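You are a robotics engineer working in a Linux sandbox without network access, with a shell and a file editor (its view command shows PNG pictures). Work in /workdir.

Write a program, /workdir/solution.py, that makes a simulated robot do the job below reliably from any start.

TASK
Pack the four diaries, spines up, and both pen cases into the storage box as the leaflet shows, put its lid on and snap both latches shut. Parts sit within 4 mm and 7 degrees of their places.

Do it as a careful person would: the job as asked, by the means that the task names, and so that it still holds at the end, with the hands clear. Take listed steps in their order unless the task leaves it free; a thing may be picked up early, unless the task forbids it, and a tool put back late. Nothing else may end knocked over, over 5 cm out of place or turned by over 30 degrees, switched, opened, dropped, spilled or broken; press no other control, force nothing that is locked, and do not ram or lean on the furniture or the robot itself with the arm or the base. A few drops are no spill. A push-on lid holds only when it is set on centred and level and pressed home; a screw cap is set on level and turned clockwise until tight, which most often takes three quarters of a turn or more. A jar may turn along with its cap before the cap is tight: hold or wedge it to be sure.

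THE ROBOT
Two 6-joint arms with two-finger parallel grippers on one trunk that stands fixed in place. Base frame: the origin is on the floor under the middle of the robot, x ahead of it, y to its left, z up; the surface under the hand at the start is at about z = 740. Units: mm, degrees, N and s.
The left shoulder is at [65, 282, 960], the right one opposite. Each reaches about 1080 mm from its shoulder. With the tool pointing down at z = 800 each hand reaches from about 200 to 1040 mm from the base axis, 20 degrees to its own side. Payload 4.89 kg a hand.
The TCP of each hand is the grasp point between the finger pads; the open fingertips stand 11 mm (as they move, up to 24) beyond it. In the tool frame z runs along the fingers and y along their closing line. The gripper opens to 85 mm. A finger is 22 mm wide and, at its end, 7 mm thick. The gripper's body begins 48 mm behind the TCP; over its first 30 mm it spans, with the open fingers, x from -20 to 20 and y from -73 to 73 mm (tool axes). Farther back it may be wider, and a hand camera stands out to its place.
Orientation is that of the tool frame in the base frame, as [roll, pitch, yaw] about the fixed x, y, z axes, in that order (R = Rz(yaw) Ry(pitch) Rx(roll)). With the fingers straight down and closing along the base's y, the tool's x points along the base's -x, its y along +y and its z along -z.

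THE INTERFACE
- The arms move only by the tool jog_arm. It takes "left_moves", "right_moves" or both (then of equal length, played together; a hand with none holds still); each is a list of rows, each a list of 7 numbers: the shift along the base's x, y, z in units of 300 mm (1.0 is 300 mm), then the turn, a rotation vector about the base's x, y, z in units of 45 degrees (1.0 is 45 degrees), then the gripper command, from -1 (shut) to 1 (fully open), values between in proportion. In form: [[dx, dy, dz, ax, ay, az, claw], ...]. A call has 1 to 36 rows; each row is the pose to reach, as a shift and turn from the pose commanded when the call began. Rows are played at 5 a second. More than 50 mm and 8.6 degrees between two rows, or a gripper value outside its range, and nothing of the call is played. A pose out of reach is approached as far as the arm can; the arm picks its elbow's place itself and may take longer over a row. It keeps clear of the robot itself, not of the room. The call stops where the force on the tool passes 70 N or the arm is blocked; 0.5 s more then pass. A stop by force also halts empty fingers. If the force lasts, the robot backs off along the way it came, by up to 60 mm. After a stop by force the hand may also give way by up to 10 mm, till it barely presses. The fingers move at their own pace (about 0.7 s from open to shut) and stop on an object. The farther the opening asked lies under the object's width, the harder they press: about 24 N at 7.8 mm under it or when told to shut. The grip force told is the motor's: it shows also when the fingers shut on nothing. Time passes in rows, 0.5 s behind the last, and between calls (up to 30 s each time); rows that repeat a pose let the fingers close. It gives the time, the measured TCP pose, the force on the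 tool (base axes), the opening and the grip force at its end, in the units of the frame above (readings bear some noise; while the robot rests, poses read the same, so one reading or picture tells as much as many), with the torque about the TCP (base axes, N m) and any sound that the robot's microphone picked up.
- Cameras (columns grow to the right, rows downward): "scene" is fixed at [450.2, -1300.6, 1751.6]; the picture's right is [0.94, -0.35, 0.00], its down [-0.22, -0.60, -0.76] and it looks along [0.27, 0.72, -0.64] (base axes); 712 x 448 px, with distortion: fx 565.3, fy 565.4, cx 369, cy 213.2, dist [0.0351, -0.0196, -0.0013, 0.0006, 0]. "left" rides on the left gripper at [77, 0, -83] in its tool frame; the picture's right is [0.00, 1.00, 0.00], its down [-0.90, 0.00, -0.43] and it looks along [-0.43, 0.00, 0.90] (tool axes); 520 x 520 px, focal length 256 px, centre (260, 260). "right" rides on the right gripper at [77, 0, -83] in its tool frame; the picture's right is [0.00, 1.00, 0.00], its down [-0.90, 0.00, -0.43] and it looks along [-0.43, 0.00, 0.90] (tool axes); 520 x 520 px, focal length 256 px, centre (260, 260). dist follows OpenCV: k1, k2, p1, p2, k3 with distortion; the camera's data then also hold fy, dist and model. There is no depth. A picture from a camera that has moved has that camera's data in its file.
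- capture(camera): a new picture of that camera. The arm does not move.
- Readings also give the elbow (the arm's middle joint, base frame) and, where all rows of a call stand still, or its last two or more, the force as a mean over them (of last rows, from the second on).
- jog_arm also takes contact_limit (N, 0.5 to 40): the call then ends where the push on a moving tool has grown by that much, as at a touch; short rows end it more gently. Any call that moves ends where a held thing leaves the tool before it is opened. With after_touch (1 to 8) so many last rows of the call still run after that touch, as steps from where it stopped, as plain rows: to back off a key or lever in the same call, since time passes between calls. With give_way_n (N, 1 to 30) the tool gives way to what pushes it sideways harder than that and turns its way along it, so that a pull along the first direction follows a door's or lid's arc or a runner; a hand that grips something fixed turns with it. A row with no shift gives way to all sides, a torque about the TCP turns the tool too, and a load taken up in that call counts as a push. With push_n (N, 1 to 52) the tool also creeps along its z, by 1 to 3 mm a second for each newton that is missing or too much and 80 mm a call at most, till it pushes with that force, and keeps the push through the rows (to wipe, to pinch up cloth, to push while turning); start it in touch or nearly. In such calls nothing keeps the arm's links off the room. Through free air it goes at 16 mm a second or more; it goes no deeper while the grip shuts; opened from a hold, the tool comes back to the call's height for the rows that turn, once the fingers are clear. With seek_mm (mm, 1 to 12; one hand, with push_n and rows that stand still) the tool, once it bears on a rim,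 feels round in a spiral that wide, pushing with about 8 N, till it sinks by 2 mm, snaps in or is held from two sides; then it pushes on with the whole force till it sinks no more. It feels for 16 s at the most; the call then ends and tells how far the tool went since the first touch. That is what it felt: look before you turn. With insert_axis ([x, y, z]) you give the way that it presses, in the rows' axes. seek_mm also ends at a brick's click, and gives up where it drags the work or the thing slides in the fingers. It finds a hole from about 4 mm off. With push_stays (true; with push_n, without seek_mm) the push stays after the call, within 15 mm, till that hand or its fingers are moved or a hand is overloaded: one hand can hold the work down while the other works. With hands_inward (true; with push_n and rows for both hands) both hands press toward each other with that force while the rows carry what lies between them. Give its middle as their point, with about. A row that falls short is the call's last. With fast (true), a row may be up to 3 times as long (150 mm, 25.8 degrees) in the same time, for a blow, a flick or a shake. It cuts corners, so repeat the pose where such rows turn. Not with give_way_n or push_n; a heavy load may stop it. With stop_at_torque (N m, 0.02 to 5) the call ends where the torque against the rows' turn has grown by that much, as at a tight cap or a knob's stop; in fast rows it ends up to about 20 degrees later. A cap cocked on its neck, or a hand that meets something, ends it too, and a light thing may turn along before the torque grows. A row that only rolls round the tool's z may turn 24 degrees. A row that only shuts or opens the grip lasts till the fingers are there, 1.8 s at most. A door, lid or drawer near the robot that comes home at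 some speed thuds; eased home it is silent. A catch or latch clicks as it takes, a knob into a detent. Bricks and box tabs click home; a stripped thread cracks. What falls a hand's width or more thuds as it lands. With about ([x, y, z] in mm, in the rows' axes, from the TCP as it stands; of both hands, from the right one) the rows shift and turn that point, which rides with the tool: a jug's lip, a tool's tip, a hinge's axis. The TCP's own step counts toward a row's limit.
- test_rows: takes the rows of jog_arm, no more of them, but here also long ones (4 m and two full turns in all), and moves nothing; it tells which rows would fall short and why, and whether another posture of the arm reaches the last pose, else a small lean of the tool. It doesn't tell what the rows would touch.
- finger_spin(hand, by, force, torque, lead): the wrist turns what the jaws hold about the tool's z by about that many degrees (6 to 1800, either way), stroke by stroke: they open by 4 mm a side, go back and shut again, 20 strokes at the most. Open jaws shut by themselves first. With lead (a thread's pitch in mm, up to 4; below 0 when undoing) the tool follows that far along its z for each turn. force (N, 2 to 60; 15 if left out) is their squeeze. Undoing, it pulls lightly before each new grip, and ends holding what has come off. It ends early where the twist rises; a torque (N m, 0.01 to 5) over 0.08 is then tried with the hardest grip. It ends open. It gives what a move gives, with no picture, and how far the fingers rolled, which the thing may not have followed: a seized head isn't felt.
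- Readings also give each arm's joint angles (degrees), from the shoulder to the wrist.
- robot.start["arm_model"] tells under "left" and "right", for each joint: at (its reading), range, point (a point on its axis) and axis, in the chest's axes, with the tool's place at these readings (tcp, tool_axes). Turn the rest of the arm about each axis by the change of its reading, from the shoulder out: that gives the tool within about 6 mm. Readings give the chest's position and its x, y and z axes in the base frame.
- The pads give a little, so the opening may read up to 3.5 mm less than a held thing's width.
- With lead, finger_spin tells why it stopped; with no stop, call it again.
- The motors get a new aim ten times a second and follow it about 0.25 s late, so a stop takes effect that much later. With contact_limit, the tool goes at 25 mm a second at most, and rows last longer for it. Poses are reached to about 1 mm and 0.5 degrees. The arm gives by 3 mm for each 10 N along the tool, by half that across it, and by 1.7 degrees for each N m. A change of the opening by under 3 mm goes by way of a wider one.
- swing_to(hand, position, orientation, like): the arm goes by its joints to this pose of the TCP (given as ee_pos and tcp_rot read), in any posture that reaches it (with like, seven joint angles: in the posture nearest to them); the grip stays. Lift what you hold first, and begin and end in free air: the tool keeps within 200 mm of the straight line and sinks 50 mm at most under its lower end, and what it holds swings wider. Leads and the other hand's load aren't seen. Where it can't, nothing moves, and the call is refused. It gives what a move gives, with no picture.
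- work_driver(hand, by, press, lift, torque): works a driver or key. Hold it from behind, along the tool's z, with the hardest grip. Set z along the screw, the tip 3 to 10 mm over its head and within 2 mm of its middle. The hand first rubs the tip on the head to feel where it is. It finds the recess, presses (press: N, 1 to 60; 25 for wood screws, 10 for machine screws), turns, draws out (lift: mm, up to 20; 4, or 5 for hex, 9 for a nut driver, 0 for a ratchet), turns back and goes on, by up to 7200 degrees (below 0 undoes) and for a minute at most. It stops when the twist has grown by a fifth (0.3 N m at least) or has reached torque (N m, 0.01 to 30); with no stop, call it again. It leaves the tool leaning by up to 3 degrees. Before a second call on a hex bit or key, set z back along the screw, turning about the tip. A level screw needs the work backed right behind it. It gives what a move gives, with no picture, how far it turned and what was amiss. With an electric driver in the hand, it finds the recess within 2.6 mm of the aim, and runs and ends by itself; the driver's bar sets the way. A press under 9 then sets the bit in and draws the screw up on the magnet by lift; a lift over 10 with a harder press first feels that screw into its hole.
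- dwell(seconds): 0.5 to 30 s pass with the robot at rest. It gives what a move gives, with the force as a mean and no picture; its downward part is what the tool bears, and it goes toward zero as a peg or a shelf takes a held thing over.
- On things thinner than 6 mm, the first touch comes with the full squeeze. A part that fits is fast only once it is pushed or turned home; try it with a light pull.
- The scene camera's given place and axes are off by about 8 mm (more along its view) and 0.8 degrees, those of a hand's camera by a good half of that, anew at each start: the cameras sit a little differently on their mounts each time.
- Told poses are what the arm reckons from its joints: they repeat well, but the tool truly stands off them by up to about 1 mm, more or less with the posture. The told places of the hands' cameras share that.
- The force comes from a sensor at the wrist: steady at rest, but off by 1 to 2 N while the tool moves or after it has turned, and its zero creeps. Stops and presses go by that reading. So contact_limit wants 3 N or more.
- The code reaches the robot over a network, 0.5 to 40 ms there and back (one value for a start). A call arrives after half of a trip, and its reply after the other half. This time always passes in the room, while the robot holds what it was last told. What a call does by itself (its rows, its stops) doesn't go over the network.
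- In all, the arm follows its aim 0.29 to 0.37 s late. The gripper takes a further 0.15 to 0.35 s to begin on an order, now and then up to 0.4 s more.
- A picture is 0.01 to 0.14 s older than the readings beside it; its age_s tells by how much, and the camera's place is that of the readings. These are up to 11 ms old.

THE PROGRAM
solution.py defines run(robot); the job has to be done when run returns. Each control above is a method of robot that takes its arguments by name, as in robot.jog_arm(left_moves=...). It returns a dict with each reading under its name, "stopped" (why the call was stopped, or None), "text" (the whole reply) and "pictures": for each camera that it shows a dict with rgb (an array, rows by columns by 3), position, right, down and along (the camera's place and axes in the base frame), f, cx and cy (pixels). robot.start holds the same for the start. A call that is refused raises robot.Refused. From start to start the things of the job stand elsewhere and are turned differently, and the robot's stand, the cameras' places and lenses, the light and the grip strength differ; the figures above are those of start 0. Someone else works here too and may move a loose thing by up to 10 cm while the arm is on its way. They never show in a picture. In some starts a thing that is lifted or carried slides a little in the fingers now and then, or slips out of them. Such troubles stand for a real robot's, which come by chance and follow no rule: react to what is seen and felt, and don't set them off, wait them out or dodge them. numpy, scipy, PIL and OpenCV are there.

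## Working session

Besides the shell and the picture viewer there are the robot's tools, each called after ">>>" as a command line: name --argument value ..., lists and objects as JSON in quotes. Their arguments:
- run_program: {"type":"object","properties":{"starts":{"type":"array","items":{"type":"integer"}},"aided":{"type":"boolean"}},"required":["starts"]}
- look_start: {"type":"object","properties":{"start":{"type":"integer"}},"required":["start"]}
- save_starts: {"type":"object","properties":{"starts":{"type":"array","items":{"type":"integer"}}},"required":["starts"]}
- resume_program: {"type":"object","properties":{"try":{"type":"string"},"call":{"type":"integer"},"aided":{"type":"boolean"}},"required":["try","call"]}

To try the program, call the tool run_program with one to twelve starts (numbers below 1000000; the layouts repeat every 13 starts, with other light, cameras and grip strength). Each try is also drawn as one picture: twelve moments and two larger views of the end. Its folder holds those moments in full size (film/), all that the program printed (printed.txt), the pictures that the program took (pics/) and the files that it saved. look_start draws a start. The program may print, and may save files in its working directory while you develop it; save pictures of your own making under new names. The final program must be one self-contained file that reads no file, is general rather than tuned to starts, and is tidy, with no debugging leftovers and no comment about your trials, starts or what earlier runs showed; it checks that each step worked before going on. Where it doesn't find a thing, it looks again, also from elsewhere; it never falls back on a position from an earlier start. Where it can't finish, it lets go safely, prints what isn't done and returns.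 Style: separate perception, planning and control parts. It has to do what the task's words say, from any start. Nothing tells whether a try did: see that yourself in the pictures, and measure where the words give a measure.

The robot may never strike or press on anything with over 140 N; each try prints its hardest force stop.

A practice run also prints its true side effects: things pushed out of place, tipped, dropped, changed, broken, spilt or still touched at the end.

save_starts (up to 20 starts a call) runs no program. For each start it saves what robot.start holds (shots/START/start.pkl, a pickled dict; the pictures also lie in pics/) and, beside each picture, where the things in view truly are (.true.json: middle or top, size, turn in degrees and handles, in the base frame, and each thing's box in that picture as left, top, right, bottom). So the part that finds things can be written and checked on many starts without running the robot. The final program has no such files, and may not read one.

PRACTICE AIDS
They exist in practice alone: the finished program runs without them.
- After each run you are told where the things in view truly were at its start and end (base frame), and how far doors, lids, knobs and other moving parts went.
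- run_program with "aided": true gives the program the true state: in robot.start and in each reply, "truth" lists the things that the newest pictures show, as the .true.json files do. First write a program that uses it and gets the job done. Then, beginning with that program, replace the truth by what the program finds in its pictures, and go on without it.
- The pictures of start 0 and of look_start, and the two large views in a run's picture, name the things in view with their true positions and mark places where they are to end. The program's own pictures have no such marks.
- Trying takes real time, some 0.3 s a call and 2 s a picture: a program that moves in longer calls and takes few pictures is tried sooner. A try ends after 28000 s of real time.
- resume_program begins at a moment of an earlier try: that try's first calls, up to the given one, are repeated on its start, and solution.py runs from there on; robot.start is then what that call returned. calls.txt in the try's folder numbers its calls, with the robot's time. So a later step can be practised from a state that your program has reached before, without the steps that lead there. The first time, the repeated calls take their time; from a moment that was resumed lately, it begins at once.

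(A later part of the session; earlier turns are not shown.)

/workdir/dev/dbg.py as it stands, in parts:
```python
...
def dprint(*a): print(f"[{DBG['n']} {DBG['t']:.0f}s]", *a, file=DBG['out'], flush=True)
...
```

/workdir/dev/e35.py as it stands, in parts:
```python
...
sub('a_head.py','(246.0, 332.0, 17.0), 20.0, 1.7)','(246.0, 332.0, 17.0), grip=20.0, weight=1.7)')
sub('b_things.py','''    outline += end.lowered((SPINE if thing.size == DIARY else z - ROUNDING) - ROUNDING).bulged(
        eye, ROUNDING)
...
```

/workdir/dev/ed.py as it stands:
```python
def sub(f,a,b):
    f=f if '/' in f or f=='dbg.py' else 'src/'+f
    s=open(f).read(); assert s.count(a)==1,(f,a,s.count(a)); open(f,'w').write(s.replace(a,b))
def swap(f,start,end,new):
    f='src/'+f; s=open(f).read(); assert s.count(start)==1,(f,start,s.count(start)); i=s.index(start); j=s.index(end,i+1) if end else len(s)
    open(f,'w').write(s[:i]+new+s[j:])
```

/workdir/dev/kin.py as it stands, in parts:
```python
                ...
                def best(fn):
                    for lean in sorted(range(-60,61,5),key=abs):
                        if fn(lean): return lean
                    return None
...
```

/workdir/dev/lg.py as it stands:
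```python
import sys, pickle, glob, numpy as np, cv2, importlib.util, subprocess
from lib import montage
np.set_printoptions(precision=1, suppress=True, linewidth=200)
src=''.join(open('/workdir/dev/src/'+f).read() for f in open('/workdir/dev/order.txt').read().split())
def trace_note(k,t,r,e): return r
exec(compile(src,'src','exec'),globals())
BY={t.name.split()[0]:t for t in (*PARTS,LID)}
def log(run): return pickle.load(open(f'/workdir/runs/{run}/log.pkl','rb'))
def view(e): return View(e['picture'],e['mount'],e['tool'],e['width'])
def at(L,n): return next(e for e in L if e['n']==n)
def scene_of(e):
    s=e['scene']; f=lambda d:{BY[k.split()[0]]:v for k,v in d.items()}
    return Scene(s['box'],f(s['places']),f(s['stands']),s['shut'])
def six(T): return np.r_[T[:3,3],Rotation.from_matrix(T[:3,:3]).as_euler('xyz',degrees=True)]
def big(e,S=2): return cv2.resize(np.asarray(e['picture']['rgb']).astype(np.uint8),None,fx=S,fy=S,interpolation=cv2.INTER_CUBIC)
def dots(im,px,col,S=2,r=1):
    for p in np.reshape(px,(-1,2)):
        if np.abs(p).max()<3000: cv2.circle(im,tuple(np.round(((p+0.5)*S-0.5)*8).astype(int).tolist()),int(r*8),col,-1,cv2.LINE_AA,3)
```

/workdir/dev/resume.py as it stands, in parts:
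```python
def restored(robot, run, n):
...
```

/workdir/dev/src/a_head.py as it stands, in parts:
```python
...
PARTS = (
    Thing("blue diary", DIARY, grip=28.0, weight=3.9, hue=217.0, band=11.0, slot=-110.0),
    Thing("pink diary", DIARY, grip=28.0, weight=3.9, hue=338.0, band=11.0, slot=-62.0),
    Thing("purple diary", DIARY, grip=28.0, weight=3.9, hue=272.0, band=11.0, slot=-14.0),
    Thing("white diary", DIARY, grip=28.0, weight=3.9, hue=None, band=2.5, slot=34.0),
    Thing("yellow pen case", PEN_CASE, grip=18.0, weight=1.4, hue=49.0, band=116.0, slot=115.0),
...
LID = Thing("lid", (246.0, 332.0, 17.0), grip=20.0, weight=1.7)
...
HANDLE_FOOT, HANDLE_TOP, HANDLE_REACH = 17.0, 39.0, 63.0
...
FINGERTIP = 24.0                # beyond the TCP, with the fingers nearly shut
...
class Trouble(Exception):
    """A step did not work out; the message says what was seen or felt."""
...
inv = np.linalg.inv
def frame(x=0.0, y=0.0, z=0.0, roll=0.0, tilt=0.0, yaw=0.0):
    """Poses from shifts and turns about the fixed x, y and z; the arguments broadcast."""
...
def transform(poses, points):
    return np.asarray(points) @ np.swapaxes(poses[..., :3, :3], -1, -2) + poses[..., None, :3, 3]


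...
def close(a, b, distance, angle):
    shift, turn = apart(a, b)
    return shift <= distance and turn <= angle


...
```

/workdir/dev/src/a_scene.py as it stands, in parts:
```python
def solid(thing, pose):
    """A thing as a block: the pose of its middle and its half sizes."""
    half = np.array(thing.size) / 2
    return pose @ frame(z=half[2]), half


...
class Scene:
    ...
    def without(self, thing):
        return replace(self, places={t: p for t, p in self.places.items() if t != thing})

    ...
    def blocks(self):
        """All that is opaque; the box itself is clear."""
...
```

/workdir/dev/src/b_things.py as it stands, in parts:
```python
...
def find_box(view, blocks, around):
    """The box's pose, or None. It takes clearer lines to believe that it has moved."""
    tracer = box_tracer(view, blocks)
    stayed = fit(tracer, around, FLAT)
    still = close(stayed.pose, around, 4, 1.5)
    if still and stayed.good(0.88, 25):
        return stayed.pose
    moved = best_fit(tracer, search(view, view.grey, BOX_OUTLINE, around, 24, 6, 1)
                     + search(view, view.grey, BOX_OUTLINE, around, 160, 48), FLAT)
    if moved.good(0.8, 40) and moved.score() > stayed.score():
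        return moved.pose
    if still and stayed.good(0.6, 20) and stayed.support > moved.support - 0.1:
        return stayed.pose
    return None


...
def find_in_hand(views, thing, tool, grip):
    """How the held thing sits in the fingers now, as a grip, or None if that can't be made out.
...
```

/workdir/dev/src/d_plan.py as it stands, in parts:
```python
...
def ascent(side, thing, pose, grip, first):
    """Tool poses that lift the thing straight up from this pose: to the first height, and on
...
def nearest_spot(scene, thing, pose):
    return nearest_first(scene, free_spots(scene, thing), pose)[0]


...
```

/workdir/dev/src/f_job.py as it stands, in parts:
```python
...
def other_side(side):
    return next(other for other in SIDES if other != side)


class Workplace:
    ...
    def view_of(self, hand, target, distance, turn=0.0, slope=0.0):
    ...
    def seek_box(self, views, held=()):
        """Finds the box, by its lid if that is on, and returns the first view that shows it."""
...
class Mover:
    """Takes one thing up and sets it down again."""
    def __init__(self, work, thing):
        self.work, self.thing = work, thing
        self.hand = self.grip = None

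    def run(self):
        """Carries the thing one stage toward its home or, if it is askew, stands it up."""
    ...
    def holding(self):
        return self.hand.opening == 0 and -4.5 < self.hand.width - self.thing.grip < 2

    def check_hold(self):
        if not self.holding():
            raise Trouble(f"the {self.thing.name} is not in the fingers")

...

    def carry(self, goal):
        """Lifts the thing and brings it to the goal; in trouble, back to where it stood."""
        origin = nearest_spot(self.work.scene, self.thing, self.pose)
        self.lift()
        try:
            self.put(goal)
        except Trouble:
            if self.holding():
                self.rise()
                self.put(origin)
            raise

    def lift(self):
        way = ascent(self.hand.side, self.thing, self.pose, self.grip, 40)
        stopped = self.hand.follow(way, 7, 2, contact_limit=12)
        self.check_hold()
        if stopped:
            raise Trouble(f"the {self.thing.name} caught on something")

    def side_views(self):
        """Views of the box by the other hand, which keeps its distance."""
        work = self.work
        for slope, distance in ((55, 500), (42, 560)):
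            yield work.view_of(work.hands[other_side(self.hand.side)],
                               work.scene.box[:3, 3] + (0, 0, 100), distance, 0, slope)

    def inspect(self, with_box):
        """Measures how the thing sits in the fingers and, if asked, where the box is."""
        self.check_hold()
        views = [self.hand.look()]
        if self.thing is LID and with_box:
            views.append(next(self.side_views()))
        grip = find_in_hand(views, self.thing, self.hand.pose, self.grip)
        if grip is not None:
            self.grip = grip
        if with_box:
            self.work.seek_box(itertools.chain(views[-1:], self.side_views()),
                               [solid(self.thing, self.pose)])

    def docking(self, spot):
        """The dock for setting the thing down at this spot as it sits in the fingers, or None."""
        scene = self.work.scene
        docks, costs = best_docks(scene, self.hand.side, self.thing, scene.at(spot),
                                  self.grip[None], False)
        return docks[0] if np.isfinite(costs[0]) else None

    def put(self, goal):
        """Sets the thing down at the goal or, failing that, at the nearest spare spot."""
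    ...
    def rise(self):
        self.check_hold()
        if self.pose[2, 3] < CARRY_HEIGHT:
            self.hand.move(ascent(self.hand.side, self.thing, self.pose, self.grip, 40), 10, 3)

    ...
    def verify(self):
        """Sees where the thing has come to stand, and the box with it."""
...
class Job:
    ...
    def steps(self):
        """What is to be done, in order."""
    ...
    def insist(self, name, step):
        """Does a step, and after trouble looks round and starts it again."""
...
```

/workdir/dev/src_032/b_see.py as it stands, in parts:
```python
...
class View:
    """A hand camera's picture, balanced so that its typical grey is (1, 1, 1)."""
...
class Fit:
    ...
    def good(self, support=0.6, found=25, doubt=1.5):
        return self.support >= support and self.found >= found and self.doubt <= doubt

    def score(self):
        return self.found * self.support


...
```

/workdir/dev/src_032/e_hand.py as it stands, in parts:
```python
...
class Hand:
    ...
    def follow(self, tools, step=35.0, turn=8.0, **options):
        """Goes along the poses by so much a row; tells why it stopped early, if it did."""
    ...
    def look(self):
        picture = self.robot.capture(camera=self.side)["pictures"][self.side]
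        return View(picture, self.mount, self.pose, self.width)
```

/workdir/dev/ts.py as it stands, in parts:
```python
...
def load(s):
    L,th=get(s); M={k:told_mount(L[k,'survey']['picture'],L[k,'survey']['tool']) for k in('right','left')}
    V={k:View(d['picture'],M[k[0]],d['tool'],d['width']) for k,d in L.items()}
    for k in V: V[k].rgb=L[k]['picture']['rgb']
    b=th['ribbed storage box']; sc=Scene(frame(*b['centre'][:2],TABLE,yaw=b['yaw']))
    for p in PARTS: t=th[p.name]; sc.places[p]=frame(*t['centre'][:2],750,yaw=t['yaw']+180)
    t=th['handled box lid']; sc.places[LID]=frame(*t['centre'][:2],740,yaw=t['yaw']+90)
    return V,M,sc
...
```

>>> resume_program --try "042_start3014" --call 171 --aided true

```text
start 3014: the program ran to its end; ended at 427 s after 2 calls; force stops 0; side effects: nb case green is still touched; picture: runs/044_start3014/film.png
truly, at the start (base frame, mm): ribbed storage box middle [836.0, -167.0, 822.0], turned -81.0 degrees; blue diary middle [770.0, 191.0, 812.0], turned 166.0 degrees; pink diary middle [914.0, 154.0, 812.0], turned 166.0 degrees; purple diary middle [719.0, 204.0, 812.0], turned 166.0 degrees; white diary middle [863.0, 167.0, 812.0], turned 166.0 degrees; green pen case middle [817.0, 179.0, 810.0], turned 166.0 degrees; yellow pen case middle [672.0, 216.0, 810.0], turned 166.0 degrees; handled box lid middle [951.0, -592.0, 760.0], turned -178.0 degrees; left ribbed box latch middle [807.0, 16.0, 876.0], turned to 120.0 degrees (shut 0.0, open 120.0); book rack middle [796.0, 184.0, 762.0], turned -14.0 degrees
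truly, at the end (base frame, mm): ribbed storage box middle [836.0, -167.0, 822.0], turned -81.0 degrees; blue diary middle [819.0, -57.0, 806.0], turned 99.0 degrees; pink diary middle [827.0, -106.0, 806.0], turned 99.0 degrees; purple diary middle [834.0, -153.0, 806.0], turned 99.0 degrees; white diary middle [842.0, -199.0, 806.0], turned 99.0 degrees; green pen case middle [812.0, 171.0, 967.0], turned 165.0 degrees; yellow pen case middle [854.0, -281.0, 804.0], turned 99.0 degrees; handled box lid middle [951.0, -592.0, 760.0], turned -178.0 degrees; left ribbed box latch middle [808.0, 16.0, 876.0], turned to 120.0 degrees (shut 0.0, open 120.0); book rack middle [796.0, 184.0, 762.0], turned -14.0 degrees
truly, parts that move: left ribbed box latch turns from 0 (shut) to 120 (open) degrees: 120 at the start, 120 to 120 on the way, 120 at the end; right ribbed box latch turns from 0 (shut) to 120 (open) degrees: 120 at the start, 120 to 120 on the way, 120 at the end
426.6 [799.9, 146.8, 1045.0] [-175.8, 18.7, -103.5] 17.9 27.1 [0.1, 0.2, -1.1] [-0.03, 0.02, -0.02]
[{'name': 'green pen case', 'centre': [812.0, 171.0, 967.0], 'size': [18.0, 170.0, 120.0], 'yaw': 165.0, 'tilt': 4, 'foot_top_z': [904.0, 1031.0]}]
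```

```bash
cd /workdir/dev; sed -n 1,124p src/d_plan.py; sed -n 152,215p src/d_plan.py
```

```text
# ======================================================================================
# Planning: grasps, carries and latch strokes
# ======================================================================================

CARRY_HEIGHT = TABLE + BOX_RIM + 18     # of a carried thing's lowest point
SLOT_PLAY = 6.0                         # how far a part can be tipped in its slot


def grips_of(thing):
    """Tool poses in the thing's frame, and what each costs in safety."""
    if thing is LID:
        lean, tilt, flip = combinations(range(-30, 31, 5), (0, -4, 4, -8, 8), (-90, 90))
        tips = frame(z=HANDLE_FOOT + 1 + 0.2 * np.abs(lean) + 0.3 * np.abs(tilt), roll=lean,
                     tilt=tilt)
        cost = np.abs(lean) / 15 + np.abs(tilt) / 2
    else:
        shifts = np.array([0, -1, 1, -2, 2]) * (10 if thing.weight > 2 else 20)
        leans = (0, -7, 7, -14, 14, -21, 21, -29, 29, -37, 37, -45, 45)
        firm = combinations(leans, shifts, (26, 21, 16), (-90, 90))
        pinches = combinations(leans[:7], shifts[:3], (7,), (-90, 90))      # for close by a wall
        lean, shift, depth, flip = np.hstack([firm, pinches])
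        camera_low = lean * np.sign(flip)
        tips = frame(y=shift, z=thing.size[2] - depth, roll=lean)
        cost = (lean / 22)**2 + (shift * thing.weight / 55)**2 + ((26 - depth) / 5.5)**2
        cost += np.maximum(camera_low - 8, 0) / 10
        cost[(depth > 36 - 19.5 * np.tan(np.radians(np.abs(lean)))) | (camera_low > 22)] = np.inf
    grips = tips @ frame(yaw=flip) @ DOWN @ frame(z=-FINGERTIP)
    return grips[np.isfinite(cost)], cost[np.isfinite(cost)]


@dataclass(frozen=True)
class Dock:
    """How a thing is held at its place: tipped within the slot's play and raised a little."""
    tilt: float
    rise: float
    spare: float                # the open fingers' width beyond the thing's

    def offset(self, thing):
        tilt = np.clip(self.tilt, -SLOT_PLAY, SLOT_PLAY)
        edge = thing.size[0] / 2 * abs(math.sin(math.radians(tilt)))
        return frame(z=20 + edge + self.rise, tilt=tilt) @ frame(z=-20)

    def meeting(self, place, grips):
        """The tipped tool with its fingertips round the thing, which still stands upright."""
        tools = place @ frame(tilt=self.tilt) @ grips
        tip = (0, 0, FINGERTIP, 1)
        tools[..., 3] += place @ grips @ tip - tools @ tip
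        return tools


def best_docks(scene, side, thing, place, grips, taking):
    """For each grip the best dock at this place, and its cost: infinite where there is none."""
    if thing is LID:
        docks = [Dock(0, 0, 22)]
    elif taking:
        docks = [Dock(tilt, 0, spare) for tilt in (0, -3, 3, -6, 6, -10, 10) for spare in (11, 7)]
    else:
        docks = [Dock(tilt, rise, 5) for tilt in (0, -2.5, 2.5, -5, 5) for rise in (0, 5, 10)]
    costs = np.full((len(docks), len(grips)), np.inf)
    for cost, dock in zip(costs, docks):
        own = (dock.tilt / 4.5)**2 + (dock.rise / 6)**2 + (dock.spare == 7)
        held = place @ dock.offset(thing) @ grips
        tools = dock.meeting(place, grips) if taking else held
        open_to = own < costs.min(axis=0)
        open_to[open_to] = (reachable(scene, side, tools[open_to], 1.5)
                            & (posture(side, held[open_to]).slack > 0))
        if open_to.any():
            arm = posture(side, tools[open_to])
            room = gripper_room(scene, tools[open_to], thing.grip + dock.spare)
            cost[open_to] = np.where(room < -0.3, np.inf, own + np.maximum(3.5 - room, 0)**2 / 4
                                     + np.maximum(14 - arm.slack, 0)**2 / 30
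                                     + np.maximum(np.abs(arm.spin) - 150, 0) / 5)
    return [docks[k] for k in costs.argmin(axis=0)], costs.min(axis=0)


def ascent(side, thing, pose, grip, first):
    """Tool poses that lift the thing straight up from this pose: to the first height, and on
    till it clears everything. It is tipped only as far as the reach demands."""
    height = max(CARRY_HEIGHT - pose[2, 3], 45.0)
    for _ in range(3):
        top = raised(side, pose @ grip, pose[:3, 3], height)
        height += max(CARRY_HEIGHT - transform(top, load_points(thing, grip))[:, 2].min(), 0)
    return [raised(side, pose @ grip, pose[:3, 3], z) for z in np.arange(first, height, 40)] + [top]


def way_down(side, thing, place, dock, grip):
    """Tool poses from high above the thing's place to the mouth of it."""
    mouth = 21 if thing is LID else BOX_RIBS + 9
    return ascent(side, thing, place @ frame(tilt=dock.tilt), grip, mouth)[::-1]


def load_points(thing, grip):
    return transform(inv(grip), block_points(thing))


@dataclass
class Carry:
    side: str
    grip: np.ndarray
    dock: Dock                  # where the thing is taken
    goal: Spot
    cost: float


def best_carries(scene, thing, place, goals):
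    """For each goal that one hand can take the thing to from this place, the safest way."""
    grips, grip_costs = grips_of(thing)
    takes = {side: best_docks(scene, side, thing, place, grips, True) for side in SIDES}
    for goal in goals:
        options = []
        for side, (docks, costs) in takes.items():
            usable = np.flatnonzero(np.isfinite(costs))
            if len(usable):
                puts = best_docks(scene, side, thing, scene.at(goal), grips[usable], False)
                options += [(Carry(side, grips[k], docks[k], goal, grip_costs[k] + costs[k] + cost),
                             put) for k, put, cost in zip(usable, *puts) if np.isfinite(cost)]
        for carry, put in sorted(options, key=lambda option: option[0].cost)[:12]:
            ends = [ascent(carry.side, thing, pose @ dock.offset(thing), carry.grip, 200)[-1]
                    for pose, dock in ((place, carry.dock), (scene.at(goal), put))]
            if transit(scene, carry.side, *ends, thing.grip, load_points(thing, carry.grip)):
                yield carry
                break


def nearest_first(scene, spots, pose):
    return sorted(spots, key=lambda spot: sum(apart(scene.at(spot), pose)))


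def nearest_spot(scene, thing, pose):
    return nearest_first(scene, free_spots(scene, thing), pose)[0]


def plan_carry(scene, thing):
    """The next carry toward the thing's home: straight there, or to a spot for a new grip."""
    def cheapest(carries):
        return min(carries, key=lambda carry: carry.cost, default=None)

    place, rest = scene.places[thing], scene.without(thing)
    homes = [Spot(thing, True, turn) for turn in ((0, 180) if thing is LID else (0,))]
    carries = list(best_carries(rest, thing, place, homes))
    if thing is not LID and all(carry.cost > 6 for carry in carries):
        for first in best_carries(rest, thing, place, spare_spots(scene, thing)):
            second = cheapest(best_carries(rest, thing, scene.at(first.goal), homes))
            if second:
                extra = 2 if first.goal.in_box else 3.5
                carries.append(replace(first, cost=first.cost + second.cost + extra))
    return cheapest(carries)


@dataclass
class Stroke:
    side: str
    tools: np.ndarray           # poses in the hinge's frame, beginning and ending in free air
    cost: float


def lift_stroke(attitude):
    """The shut fingers slide under the open latch's edge and follow it up its arc."""
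    along = attitude[:3, 2]
    upward = (0, 0, 1) - along[2] * along
    contact = (FINGERTIP - 14) * along + 11 * upward / np.linalg.norm(upward)
    angles = np.radians(np.arange(122, 45, -12))
    across = -LATCH_HALF * along[1] / np.linalg.norm(along[:2])
    arc = frame(27.8 * np.sin(angles), across, 27.8 * np.cos(angles)) @ frame(*-contact) @ attitude
    under = frame(z=-10) @ arc[0]
    return np.array([frame(x=8) @ under @ frame(z=-40), under, *arc,
                     frame(x=22) @ arc[-1] @ frame(z=-20)])


def press_stroke(attitude):
    """The shut fingers push the raised latch in over the lid. They rise with it as it turns,
    since their friction would jam it otherwise."""
    corners = transform(attitude, combinations((-11, 11), (-7, 7), (FINGERTIP,)).T)
    leading = corners[corners[:, 0] < corners[:, 0].min() + 1].mean(axis=0)
    balls, tools = gripper_balls(0), []
    for latch in transform(frame(tilt=(55, 42, 30, 19, 8, -3)), LATCH_FACE):
        tool = frame(*((0, -12 * attitude[1, 2], latch[-1, 2] - 9) - leading))
        x, y, z = transform(tool @ attitude, balls[:, :3]).T
        before_latch = (np.abs(y) < LATCH_HALF + 2) & (np.abs(latch[:, 2:] - z) < 3.5)
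        overlaps = (latch[:, :1] - x + balls[:, 3])[before_latch]
        tools.append(frame(x=overlaps.max()) @ tool @ attitude)
    return np.array([frame(x=28) @ tools[0], *tools, frame(x=38) @ tools[-1]])


@functools.cache
def strokes_of(shape):
    """The stroke for each attitude of the tool that may serve, and what each costs."""
    leans = (63, 55, 47, 40) if shape is lift_stroke else (55, 47, 40, 25)
```

```bash
cd /workdir/runs; ls 044_start3014/pics; for d in 0[2-4]*_start*; do [ -f $d/dbg.txt ] && grep -H "SLID" $d/dbg.txt; done | python -c "
import sys,re,numpy as np
R=[]
for l in sys.stdin:
    a,b=re.findall(r'\[([-\d. ]+)\]',l.split('SLID')[1])[:2]
    a,b=np.array(a.split(),float),np.array(b.split(),float)
    R.append(('lid' in l,b[2]-a[2],l.strip()[:140]))
for lid in (0,1):
    v=np.array([r[1] for r in R if r[0]==lid]); print(lid,len(v),np.histogram(v,[-20,0,2,4,6,8,10,12,15,20,30])[0])
for r in sorted(R,key=lambda r:-r[1])[:12]: print(r[2])
"
```

```text
210_right.json
210_right.png
211_scene.json
211_scene.png
0 91 [ 3  3 25 37 19  1  0  3  0  0]
1 23 [1 0 8 8 5 0 1 0 0 0]
032_start527/dbg.txt:[283 698s] !!SLID yellow pen case [ 0.7  0.1 63.8] -> [ 0.7  0.  77.3] tilt 0 0 since 282
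025_start277/dbg.txt:[226 546s] !!SLID yellow pen case [ 1.1 -0.6 62.8] -> [-0.3 -0.3 76.1] tilt 0 5 since 225
029_start393/dbg.txt:[137 323s] !!SLID white diary [-4.2  0.1 59.6] -> [-5.6 -0.8 72.4] tilt 2 2 since 136
031_start415/dbg.txt:[227 602s] !!SLID handled box lid [-0.4 -0.1 22.2] -> [ 0.4  0.2 33.7] tilt 0 0 since 226
022_start261/dbg.txt:[152 369s] !!SLID yellow pen case [ 0.6  0.2 68.1] -> [ 1.3  0.1 77.9] tilt 0 1 since 151
031_start415/dbg.txt:[204 544s] !!SLID green pen case [-4.1  0.9 56.8] -> [-5.3 -0.1 64.1] tilt 7 3 since 203
020_start2/dbg.txt:[52 117s] !!SLID blue diary [-0.4 -0.1 69.3] -> [ 0.8 -0.2 76.3] tilt 0 6 since 51
032_start520/dbg.txt:[361 876s] !!SLID handled box lid [-0.4  0.5 21.5] -> [-0.2  0.2 28.5] tilt 0 0 since 360
025_start277/dbg.txt:[309 735s] !!SLID handled box lid [ 0.3 -0.8 25.1] -> [-0.   0.2 31.9] tilt 0 0 since 308
020_start2/dbg.txt:[73 164s] !!SLID pink diary [-0.   1.3 59.7] -> [ 0.7  0.  66.4] tilt 11 8 since 72
029_start394/dbg.txt:[117 278s] !!SLID purple diary [-0.7  0.  60.6] -> [-0.8 -0.3 67.3] tilt 0 0 since 116
035_start1013/dbg.txt:[190 510s] !!SLID green pen case [-4.1  0.5 57.6] -> [-5.6  0.3 64.3] tilt 0 7 since 189
```

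```bash
cd /workdir/dev; cat > q5.py <<'P'
from lg import *
import lg
def tn(k,t,r,e): print(k, f"sup {r.support:.2f} n {r.found} d {r.doubt:.1f}", six(e))
lg.trace_note=tn
L=log('043_start3014'); e0=next(e for e in L if e.get('held')=='green pen case')
e=log('044_start3014')
import json
from PIL import Image
d=json.load(open('../runs/044_start3014/pics/210_right.json')); d['rgb']=np.array(Image.open('../runs/044_start3014/pics/210_right.png').convert('RGB'))
tool=frame(799.9,146.8,1045.0,-175.8,18.7,-103.5)
v=View(d,e0['mount'],tool,17.9)
g=find_in_hand([v],BY['green'],tool,e0['nominal'])
for x in (e0['nominal'],g):
    if x is not None: print('tip',transform(x,[(0,0,24)]), 'centre', transform(tool@inv(x),[(0,0,60)]))
P
python q5.py; cd ../runs; for x in "032_start527 283" "025_start277 226" "029_start393 137" "022_start261 152"; do set -- $x; grep -A7 "^\[$2 .*SLID" $1/dbg.txt | grep -v "box  sup" | cut -c1-150; echo; done
```

```text
hand sup 1.00 n 62 d 0.4 [ -0.3  -8.5 -23.8  -3.7   0.    0.1]
tip [[  0. -20.  94.]] centre [[811.4 175.3 990.2]]
tip [[  0.  -19.1 116.8]] centre [[812.4 172.3 966. ]]
[283 698s] !!SLID yellow pen case [ 0.7  0.1 63.8] -> [ 0.7  0.  77.3] tilt 0 0 since 282
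[287 709s]     hand yellow sup 0.96 n 54 d 0.7 [  0.1  -0.5 -14.4  -0.4   0.   -0.1] true-est [-0.8 -0.3  0.1] yaw -0.1 tilt 1/0.8
[289 716s]     hand yellow sup 0.98 n 55 d 0.7 [ 0.  -0.1 -0.7 -0.  -0.  -0.1] true-est [-0.6 -0.2  0.8] yaw -0.1 tilt 2/2.5
[292 723s]   seat yellow [-0.2  0.2  0.2  0.1  0.   0.1] (-2.5, 5)
[295 728s]     thing yellow sup 1.00 n 80 d 0.3 1.00 true-est [-0.8  0.1  0. ] yaw -0.2 tilt 0/0.0

[226 546s] !!SLID yellow pen case [ 1.1 -0.6 62.8] -> [-0.3 -0.3 76.1] tilt 0 5 since 225
[228 547s]     hand yellow sup 0.98 n 58 d 0.7 [  0.2  -0.4 -14.1  -0.3  -0.   -0.1] true-est [-0.1  0.   0.4] yaw -0.1 tilt 5/5.1
[230 555s]     hand yellow sup 0.98 n 58 d 0.7 [ 0.2  0.2 -0.   0.1  0.  -0.1] true-est [-0.1  0.2  1.2] yaw -0.5 tilt 3/2.6
[231 556s] DROP offset -4.5
[233 562s]   seat yellow [-0.1 -0.4 -0.2 -0.1  0.1 -0. ] (False, -2.5, 5)

[137 323s] !!SLID white diary [-4.2  0.1 59.6] -> [-5.6 -0.8 72.4] tilt 2 2 since 136
[141 331s]     hand white  sup 1.00 n 47 d 2.2 [ -0.1   1.1 -13.4  -0.   -0.    0.2] true-est [-0.1 -1.2  0.4] yaw 0.3 tilt 1/0.3
[143 339s]     hand white  sup 0.96 n 46 d 2.1 [-0.1  0.2 -0.4  0.7 -0.   0.1] true-est [-0.2 -0.7  1.1] yaw 0.3 tilt 1/0.7
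[146 347s] STOP right stopped in row 11 (right hand): the force on the tool changed by as much as was asked; the commanded pose now lies on the row's 
[146 347s]   seat white  [ 0.7 -0.4 -0.5 -0.  -0.3  0.1] (0, 0)

[152 369s] !!SLID yellow pen case [ 0.6  0.2 68.1] -> [ 1.3  0.1 77.9] tilt 0 1 since 151
[156 378s]     hand yellow sup 0.98 n 58 d 0.7 [ -0.1   0.7 -10.9  -0.4   0.    0.1] true-est [-0.5  0.1  0.9] yaw -0.1 tilt 6/6.5
[158 386s]     hand yellow sup 0.98 n 58 d 0.8 [-0.1  0.3 -0.2  0.1 -0.   0.1] true-est [-0.4 -0.5  1.1] yaw -0.1 tilt 6/5.7
[160 390s] !!FELL yellow pen case [843.0, -52.0, 864.0] -95.0 -> [844.0, -45.0, 804.0] -96.0 tilt 0 since 159
[160 390s] STOP right stopped in row 10 (right hand): the held thing left the tool; the commanded pose is now the measured one None [844.6, -56.7, 910
[161 392s]   TROUBLE  the yellow pen case is not in the fingers None
```

View /workdir/runs/044_start3014/pics/210_right.png

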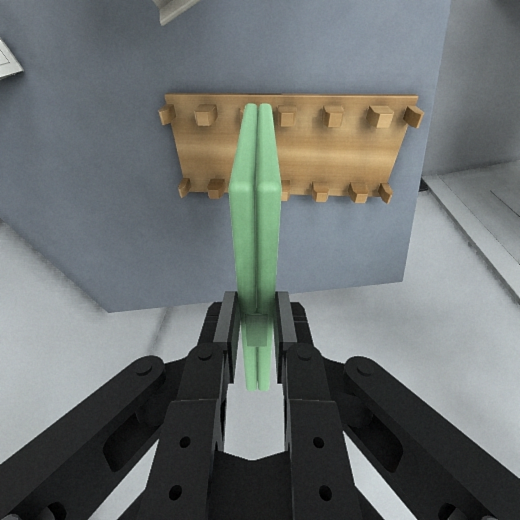

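```bash
cd /workdir/dev; cp -r src src_042; cat resume.py ed.py; grep -n "^LID\|HANDLE_FOOT\|^BOX_RIM\|^FINGERTIP" src/a_head.py; grep -n "def route" -A48 src/c_world.py; grep -n "side_views" src/*.py
```

```text
def restored(robot, run, n):
    L=pickle.load(open(f'/workdir/runs/{run}/log.pkl','rb'))
    e=[e for e in L if e['n']<=n][-1]; s=e['scene']; BY={t.name:t for t in (*PARTS,LID)}
    robot.start=dict(robot.dwell(seconds=0.5),pictures={k:robot.capture(camera=k)['pictures'][k] for k in SIDES})
    job=Job(robot); f=lambda d:{BY[k]:v for k,v in d.items()}
    job.work.scene=Scene(s['box'],f(s['places']),f(s['stands']),s['shut'])
    job.work.hands['right'].mount=L[0]['mount']
    job.work.hands['left'].mount=next(e['mount'] for e in L if e['mount'] is not L[0]['mount'])
    for h in job.work.hands.values(): h.opening=min(85,h.width) if robot.start[h.side+'_grip_force']<5 else 0.
    return job
def latches(): return [v['now'] for k,v in sorted(DBG['truth'].items()) if 'latch' in k]
def sub(f,a,b):
    f=f if '/' in f or f=='dbg.py' else 'src/'+f
    s=open(f).read(); assert s.count(a)==1,(f,a,s.count(a)); open(f,'w').write(s.replace(a,b))
def swap(f,start,end,new):
    f='src/'+f; s=open(f).read(); assert s.count(start)==1,(f,start,s.count(start)); i=s.index(start); j=s.index(end,i+1) if end else len(s)
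    open(f,'w').write(s[:i]+new+s[j:])
55:LID = Thing("lid", (246.0, 332.0, 17.0), grip=20.0, weight=1.7)
60:HANDLE_FOOT, HANDLE_TOP, HANDLE_REACH = 17.0, 39.0, 63.0
72:FINGERTIP = 24.0                # beyond the TCP, with the fingers nearly shut
82:def route(scene, side, start, goal, opening, load=None):
83-    """Like transit, but by way of the parking place where there is no shorter way."""
84-    for stops in ((start, goal), (start, parking(side), goal)):
85-        parts = [transit(scene, side, a, b, opening, load) for a, b in itertools.pairwise(stops)]
86-        if all(parts):
87-            return list(itertools.chain(*parts))
88-    return None
89-
90-
91-def viewpoint(scene, side, target, distance, turn=0.0, slope=0.0):
92-    """A tool pose whose camera looks at the target from above, as steeply as the arm can.
93-
94-    turn spins the camera about its line of sight; slope is that line's least angle to the vertical.
95-    """
96-    back = toward_root(side, target)
97-    bearing = math.degrees(math.atan2(-back[1], -back[0]))
98-    tools = (frame(*target, tilt=-np.arange(slope, 66, 3), yaw=bearing)
99-             @ frame(z=distance, yaw=turn) @ frame(tilt=8) @ DOWN @ frame(*-CAMERA))
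100-    usable = reachable(scene, side, tools, 12.0) & (gripper_room(scene, tools, 85) > 25)
101-    return tools[np.argmax(usable)] if usable.any() else None
102-
103-
src/f_job.py:293:    def side_views(self):
src/f_job.py:305:            views.append(next(self.side_views()))
src/f_job.py:310:            self.work.seek_box(itertools.chain(views[-1:], self.side_views()),
src/f_job.py:388:            work.see_box(next(self.side_views()))
```

```bash
cd /workdir/dev; sed -n 1,81p src/c_world.py; sed -n 20,80p src/a_head.py
```

```text
def clearance(scene, points):
    """Distance from each point to the nearest thing."""
    def outside(excess):
        return np.linalg.norm(np.maximum(excess, 0), axis=-1) + np.minimum(excess.max(axis=-1), 0)

    flat = points.reshape(-1, 3)
    gaps = [flat[:, 2] - TABLE, ROOM_LEFT - flat[:, 1]]
    gaps += [outside(np.abs(transform(inv(pose), flat)) - half) for pose, half in scene.blocks()]
    if LID in scene.places:
        local = transform(inv(scene.places[LID] @ frame(z=HANDLE_TOP - 12)), flat)
        gaps.append(outside(np.abs(local) - (LID.grip / 2, HANDLE_REACH, 12)))
    if scene.box is not None:
        local = transform(inv(scene.box), flat)
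        plan, height = np.abs(local[:, :2]), local[:, 2]
        share = np.clip(height / TOP_BEAD[3], 0, 1)[:, None]
        bead = (1 - share) * FOOT_BEAD + share * TOP_BEAD
        wall = outside(plan - bead[:, :2] + bead[:, 2:3]) - bead[:, 2]
        gaps.append(np.hypot(wall, np.maximum(height - TOP_BEAD[3], 0)) - 1.6)
        gaps.append(np.hypot(np.maximum(np.abs(wall - 7) - 5, 0), height - FLANGE_BEAD[3]) - 2)
    return np.min(gaps, axis=0).reshape(points.shape[:-1])


def gripper_room(scene, tools, opening):
    balls = gripper_balls(opening)
    return (clearance(scene, transform(tools, balls[:, :3])) - balls[:, 3]).min(axis=-1)


def reachable(scene, side, tools, slack=4.0):
    arm = posture(side, tools)
    return (arm.slack > slack) & (clearance(scene, arm.links).min(axis=-1) > 65)


def passable(scene, side, tools, opening, load):
    """Whether the arm can follow these poses; load holds points that ride with the tool."""
    arm = posture(side, tools)
    if arm.slack.min() < min(0.5, arm.slack[0]) or np.abs(np.diff(arm.spin)).max() > 90:
        return False
    rooms = [gripper_room(scene, tools, opening), clearance(scene, arm.links).min(axis=-1) - 53]
    if load is not None:
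        rooms.append(clearance(scene, transform(tools, load)).min(axis=-1))
    return all(room.min() >= min(12.0, room[0] - 1, room[-1] - 1) for room in rooms)


def toward_root(side, point):
    way = (arm_root(side) - point) * (1, 1, 0)
    return way / np.linalg.norm(way)


def raised(side, tool, pivot, height):
    """The tool lifted by this height and tipped back about the pivot as the reach demands."""
    axis = np.cross((0, 0, 1), toward_root(side, pivot))
    tips = np.tile(frame(*pivot) @ frame(z=height), (32, 1, 1))
    tips[:, :3, :3] = Rotation.from_rotvec(np.arange(32)[:, None] * axis, True).as_matrix()
    tools = tips @ frame(*-pivot) @ tool
    return tools[np.argmax(np.minimum(posture(side, tools).slack, 7.0))]


def hovering(side, tool, height):
    return raised(side, tool, tool[:3, 3] + FINGERTIP * tool[:3, 2], height)


def transit(scene, side, start, goal, opening, load=None):
    """Legs of close-set poses that lead through free air from start to goal, or None."""
    def drawn_in(tool, back, up):
        return frame(*(back * toward_root(side, tool[:3, 3]) + (0, 0, up))) @ tool

    level = max(start[2, 3], goal[2, 3])
    for back, up in ((0, None), (0, 0), (40, 30), (100, 30), (60, 110), (180, 60), (260, 160)):
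        a, b = (tool if up is None else drawn_in(tool, back, level + up - tool[2, 3])
                for tool in (start, goal))
        for long_way in (False, True):
            legs = [blend(start, a, 10, 4), blend(a, b, 10, 4, long_way), blend(b, goal, 10, 4)]
            if passable(scene, side, np.concatenate([[start], *legs]), opening, load):
                return legs
    return None


def parking(side):
    return frame(420, 310 * SIDES[side], 1090) @ DOWN


# ======================================================================================

TABLE = 740.0
TABLE_FRONT = 630.0             # the box's foot is never dragged nearer than this


@dataclass(frozen=True)
class Thing:
    """Something to carry. Its frame lies in the middle of its underside, with z up.

    For a diary, x runs from the front cover to the back and y along the spine; for the lid,
    y runs along the handle. So the fingers always close along x.
    """
    name: str
    size: tuple
    grip: float                 # width between the fingers
    weight: float               # N
    hue: float | None = None    # of the top face; None for white
    band: float = 0.0           # how far down the ends that colour is seen to reach
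    slot: float = 0.0           # place along the box's x


DIARY, PEN_CASE = (28.0, 170.0, 124.0), (18.0, 170.0, 120.0)
ROUNDING = 4.0                  # of a part's edges

# The leaflet's steps 2 to 4, two parts to a step, the one at the box's end first. The box's x
# runs from the wide slots to the narrow ones, and the diaries' backs face that way.
PARTS = (
    Thing("blue diary", DIARY, grip=28.0, weight=3.9, hue=217.0, band=11.0, slot=-110.0),
    Thing("pink diary", DIARY, grip=28.0, weight=3.9, hue=338.0, band=11.0, slot=-62.0),
    Thing("purple diary", DIARY, grip=28.0, weight=3.9, hue=272.0, band=11.0, slot=-14.0),
    Thing("white diary", DIARY, grip=28.0, weight=3.9, hue=None, band=2.5, slot=34.0),
    Thing("yellow pen case", PEN_CASE, grip=18.0, weight=1.4, hue=49.0, band=116.0, slot=115.0),
    Thing("green pen case", PEN_CASE, grip=18.0, weight=1.4, hue=118.0, band=116.0, slot=77.0),
)
LID = Thing("lid", (246.0, 332.0, 17.0), grip=20.0, weight=1.7)

# Heights above the table, or above the lid's underside for its handle.
RACK_FLOOR, RACK_PEGS = 10.0, 44.0
BOX_FLOOR, BOX_RIBS, BOX_RIM, LID_SEAT = 4.0, 50.0, 165.3, 152.0
HANDLE_FOOT, HANDLE_TOP, HANDLE_REACH = 17.0, 39.0, 63.0

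# The box's three beads as rounded rectangles: half length, half width, radius, height.
FOOT_BEAD = (132.5, 90.6, 18.4, 2.0)
FLANGE_BEAD = (159.5, 116.8, 37.0, 151.5)
TOP_BEAD = (149.6, 106.4, 29.2, 163.8)
RIBS, RIB_ROW = (-86.0, -38.0, 10.0, 58.0, 96.0), 48.0

HINGE = (169.5, 144.3)          # a latch's hinge: distance from the box's middle, height
LATCH_HALF = 42.0
LATCH_FACE = [(2.5, 0, z) for z in range(8, 25, 2)] + [(8.0, 0, 24.5)]    # ends at its thumb tab

FINGERTIP = 24.0                # beyond the TCP, with the fingers nearly shut
CAMERA = np.array([77.0, 0.0, -83.0])


class Trouble(Exception):
    """A step did not work out; the message says what was seen or felt."""


# ======================================================================================
```

```bash
cd /workdir/dev; python - <<'P'
from ed import *
swap('f_job.py','    def carry(self, goal):','    def docking(self','''    def carry(self, goal):
        """Lifts the thing and brings it to the goal; in trouble, back to where it stood."""
        origin = nearest_spot(self.work.scene, self.thing, self.pose)
        firm = self.lift()
        try:
            self.put(goal if firm else origin)
        except Trouble:
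            if self.holding():
                self.rise()
                self.put(origin)
            raise

    def lift(self):
        """Tells whether the thing still sits deep enough in the fingers to be carried."""
        enough = min(bite(self.thing, self.grip) - 3, FIRM_BITE)
        way = ascent(self.hand.side, self.thing, self.pose, self.grip, 40)
        stopped = self.hand.follow(way, 7, 2, contact_limit=12)
        self.inspect(False)
        if stopped:
            raise Trouble(f"the {self.thing.name} caught on something")
        return bite(self.thing, self.grip) > enough

    def side_views(self, held=()):
        """Slanted views of the box by the other hand, which keeps its distance.

        Each is off by a few mm, always alike: the first that finds the box in place tells how.
        """
        work = self.work
        for slope, distance in ((55, 500), (42, 560)):
            hand, box = work.hands[other_side(self.hand.side)], work.scene.box
            view = work.view_of(hand, box[:3, 3] + (0, 0, 100), distance, 0, slope)
            if slope not in self.corrections:
                seen = find_box(view, [*work.scene.blocks(), *held], box)
                if seen is not None and close(seen, box, 7, 2):
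                    self.corrections[slope] = frame(*(box - seen)[:3, 3])
            view.tool = self.corrections.get(slope, np.eye(4)) @ view.tool
            yield view

    def inspect(self, with_box):
        """Measures how the thing sits in the fingers and, if asked, where the box is."""
        self.check_hold()
        views = [self.hand.look()]
        if self.thing is LID and with_box:
            views.append(next(self.side_views([solid(LID, self.pose)])))
        grip = find_in_hand(views, self.thing, self.hand.pose, self.grip)
        if grip is not None:
            self.grip = grip
        if with_box:
            held = [solid(self.thing, self.pose)]
            self.work.seek_box(itertools.chain(views[-1:], self.side_views(held)), held)

''')
sub('f_job.py','''        self.hand = self.grip = None
''','''        self.hand = self.grip = None
        self.corrections = {}           # of the other hand's views, by their slope
''')
sub('d_plan.py','''SLOT_PLAY = 6.0                         # how far a part can be tipped in its slot
''','''SLOT_PLAY = 6.0                         # how far a part can be tipped in its slot
FIRM_BITE = 10.0                        # a thing that has slid out farther is taken anew
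''')
sub('d_plan.py','''def load_points(thing, grip):''','''def bite(thing, grip):
    """How far the fingertips reach down past the top of what they hold."""
    return (HANDLE_TOP if thing is LID else thing.size[2]) - (grip @ (0, 0, FINGERTIP, 1))[2]


def load_points(thing, grip):''')
sub('b_things.py','''    if moved.good(0.8, 40) and moved.score() > stayed.score():
        return moved.pose
''','''    best = max(stayed, moved, key=Fit.score)
    if best.good(0.8, 40):
        return best.pose
''')
P
cat > x11.py <<'P'

exec(open('/workdir/dev/resume.py').read())
def EXPERIMENT(robot):
    job=restored(robot,'043_start3014',170)
    L=pickle.load(open('/workdir/runs/043_start3014/log.pkl','rb'))
    g=PARTS[5]; w=job.work
    m=Mover(w,g); m.hand=w.hands['right']; m.grip=next(e for e in L if e.get('held')==g.name)['nominal']
    origin=nearest_spot(w.scene,g,w.scene.places[g]); w.scene=w.scene.without(g)
    m.inspect(False); dprint('bite',bite(g,m.grip))
    m.put(origin); m.verify()
    for name,step in list(job.steps())[9:]:
        print(name, job.insist(name,step))
P
./build.sh dbg.py x11.py
```

```text
(no output)
```

>>> resume_program --try "042_start3014" --call 171 --aided true

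```text
start 3014: the program ran to its end; ended at 3376 s after 1449 calls; force stops 0; side effects: none; picture: runs/045_start3014/film.png
truly, at the start (base frame, mm): ribbed storage box middle [836.0, -167.0, 822.0], turned -81.0 degrees; blue diary middle [770.0, 191.0, 812.0], turned 166.0 degrees; pink diary middle [914.0, 154.0, 812.0], turned 166.0 degrees; purple diary middle [719.0, 204.0, 812.0], turned 166.0 degrees; white diary middle [863.0, 167.0, 812.0], turned 166.0 degrees; green pen case middle [817.0, 179.0, 810.0], turned 166.0 degrees; yellow pen case middle [672.0, 216.0, 810.0], turned 166.0 degrees; handled box lid middle [951.0, -592.0, 760.0], turned -178.0 degrees; left ribbed box latch middle [807.0, 16.0, 876.0], turned to 120.0 degrees (shut 0.0, open 120.0); book rack middle [796.0, 184.0, 762.0], turned -14.0 degrees
truly, at the end (base frame, mm): ribbed storage box middle [836.0, -163.0, 822.0], turned -81.0 degrees; blue diary middle [818.0, -54.0, 806.0], turned 99.0 degrees; pink diary middle [826.0, -102.0, 806.0], turned 99.0 degrees; purple diary middle [834.0, -149.0, 806.0], turned 99.0 degrees; white diary middle [841.0, -196.0, 806.0], turned 99.0 degrees; green pen case middle [849.0, -239.0, 804.0], turned 99.0 degrees; yellow pen case middle [853.0, -278.0, 804.0], turned 99.0 degrees; handled box lid middle [912.0, -447.0, 843.0], turned -77.0 degrees
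truly, parts that move: left ribbed box latch turns from 0 (shut) to 120 (open) degrees: 120 at the start, -0 to 120 on the way, -0 at the end; right ribbed box latch turns from 0 (shut) to 120 (open) degrees: 120 at the start, 120 to 120 on the way, 120 at the end
While packing the green pen case: the green pen case is not in the fingers.
packing the green pen case True
checking the packed box True
While putting the lid on: the lid is not in the fingers.
While putting the lid on: the right hand did not arrive: stopped in row 2 (right hand): the held thing left the tool; the commanded pose is now the measured one.
While putting the lid on: the right hand did not arrive: stopped in row 8 (right hand): the held thing left the tool; the commanded pose is now the measured one.
While putting the lid on: the lid does not stay in its place.
While putting the lid on: the lid does not stay in its place.
putting the lid on False
While shutting the first latch: the fingers were stopped before the latch was up.
While shutting the first latch: the box is nowhere to be seen.
While shutting the first latch: the box is nowhere to be seen.
While shutting the first latch: the box is nowhere to be seen.
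While shutting the first latch: the box is nowhere to be seen.
shutting the first latch False
While shutting the second latch: the box is nowhere to be seen.
While shutting the second latch: the box is nowhere to be seen.
While shutting the second latch: the box is nowhere to be seen.
While shutting the second latch: the box is nowhere to be seen.
While shutting the second latch: the box is nowhere to be seen.
shutting the second latch False
```

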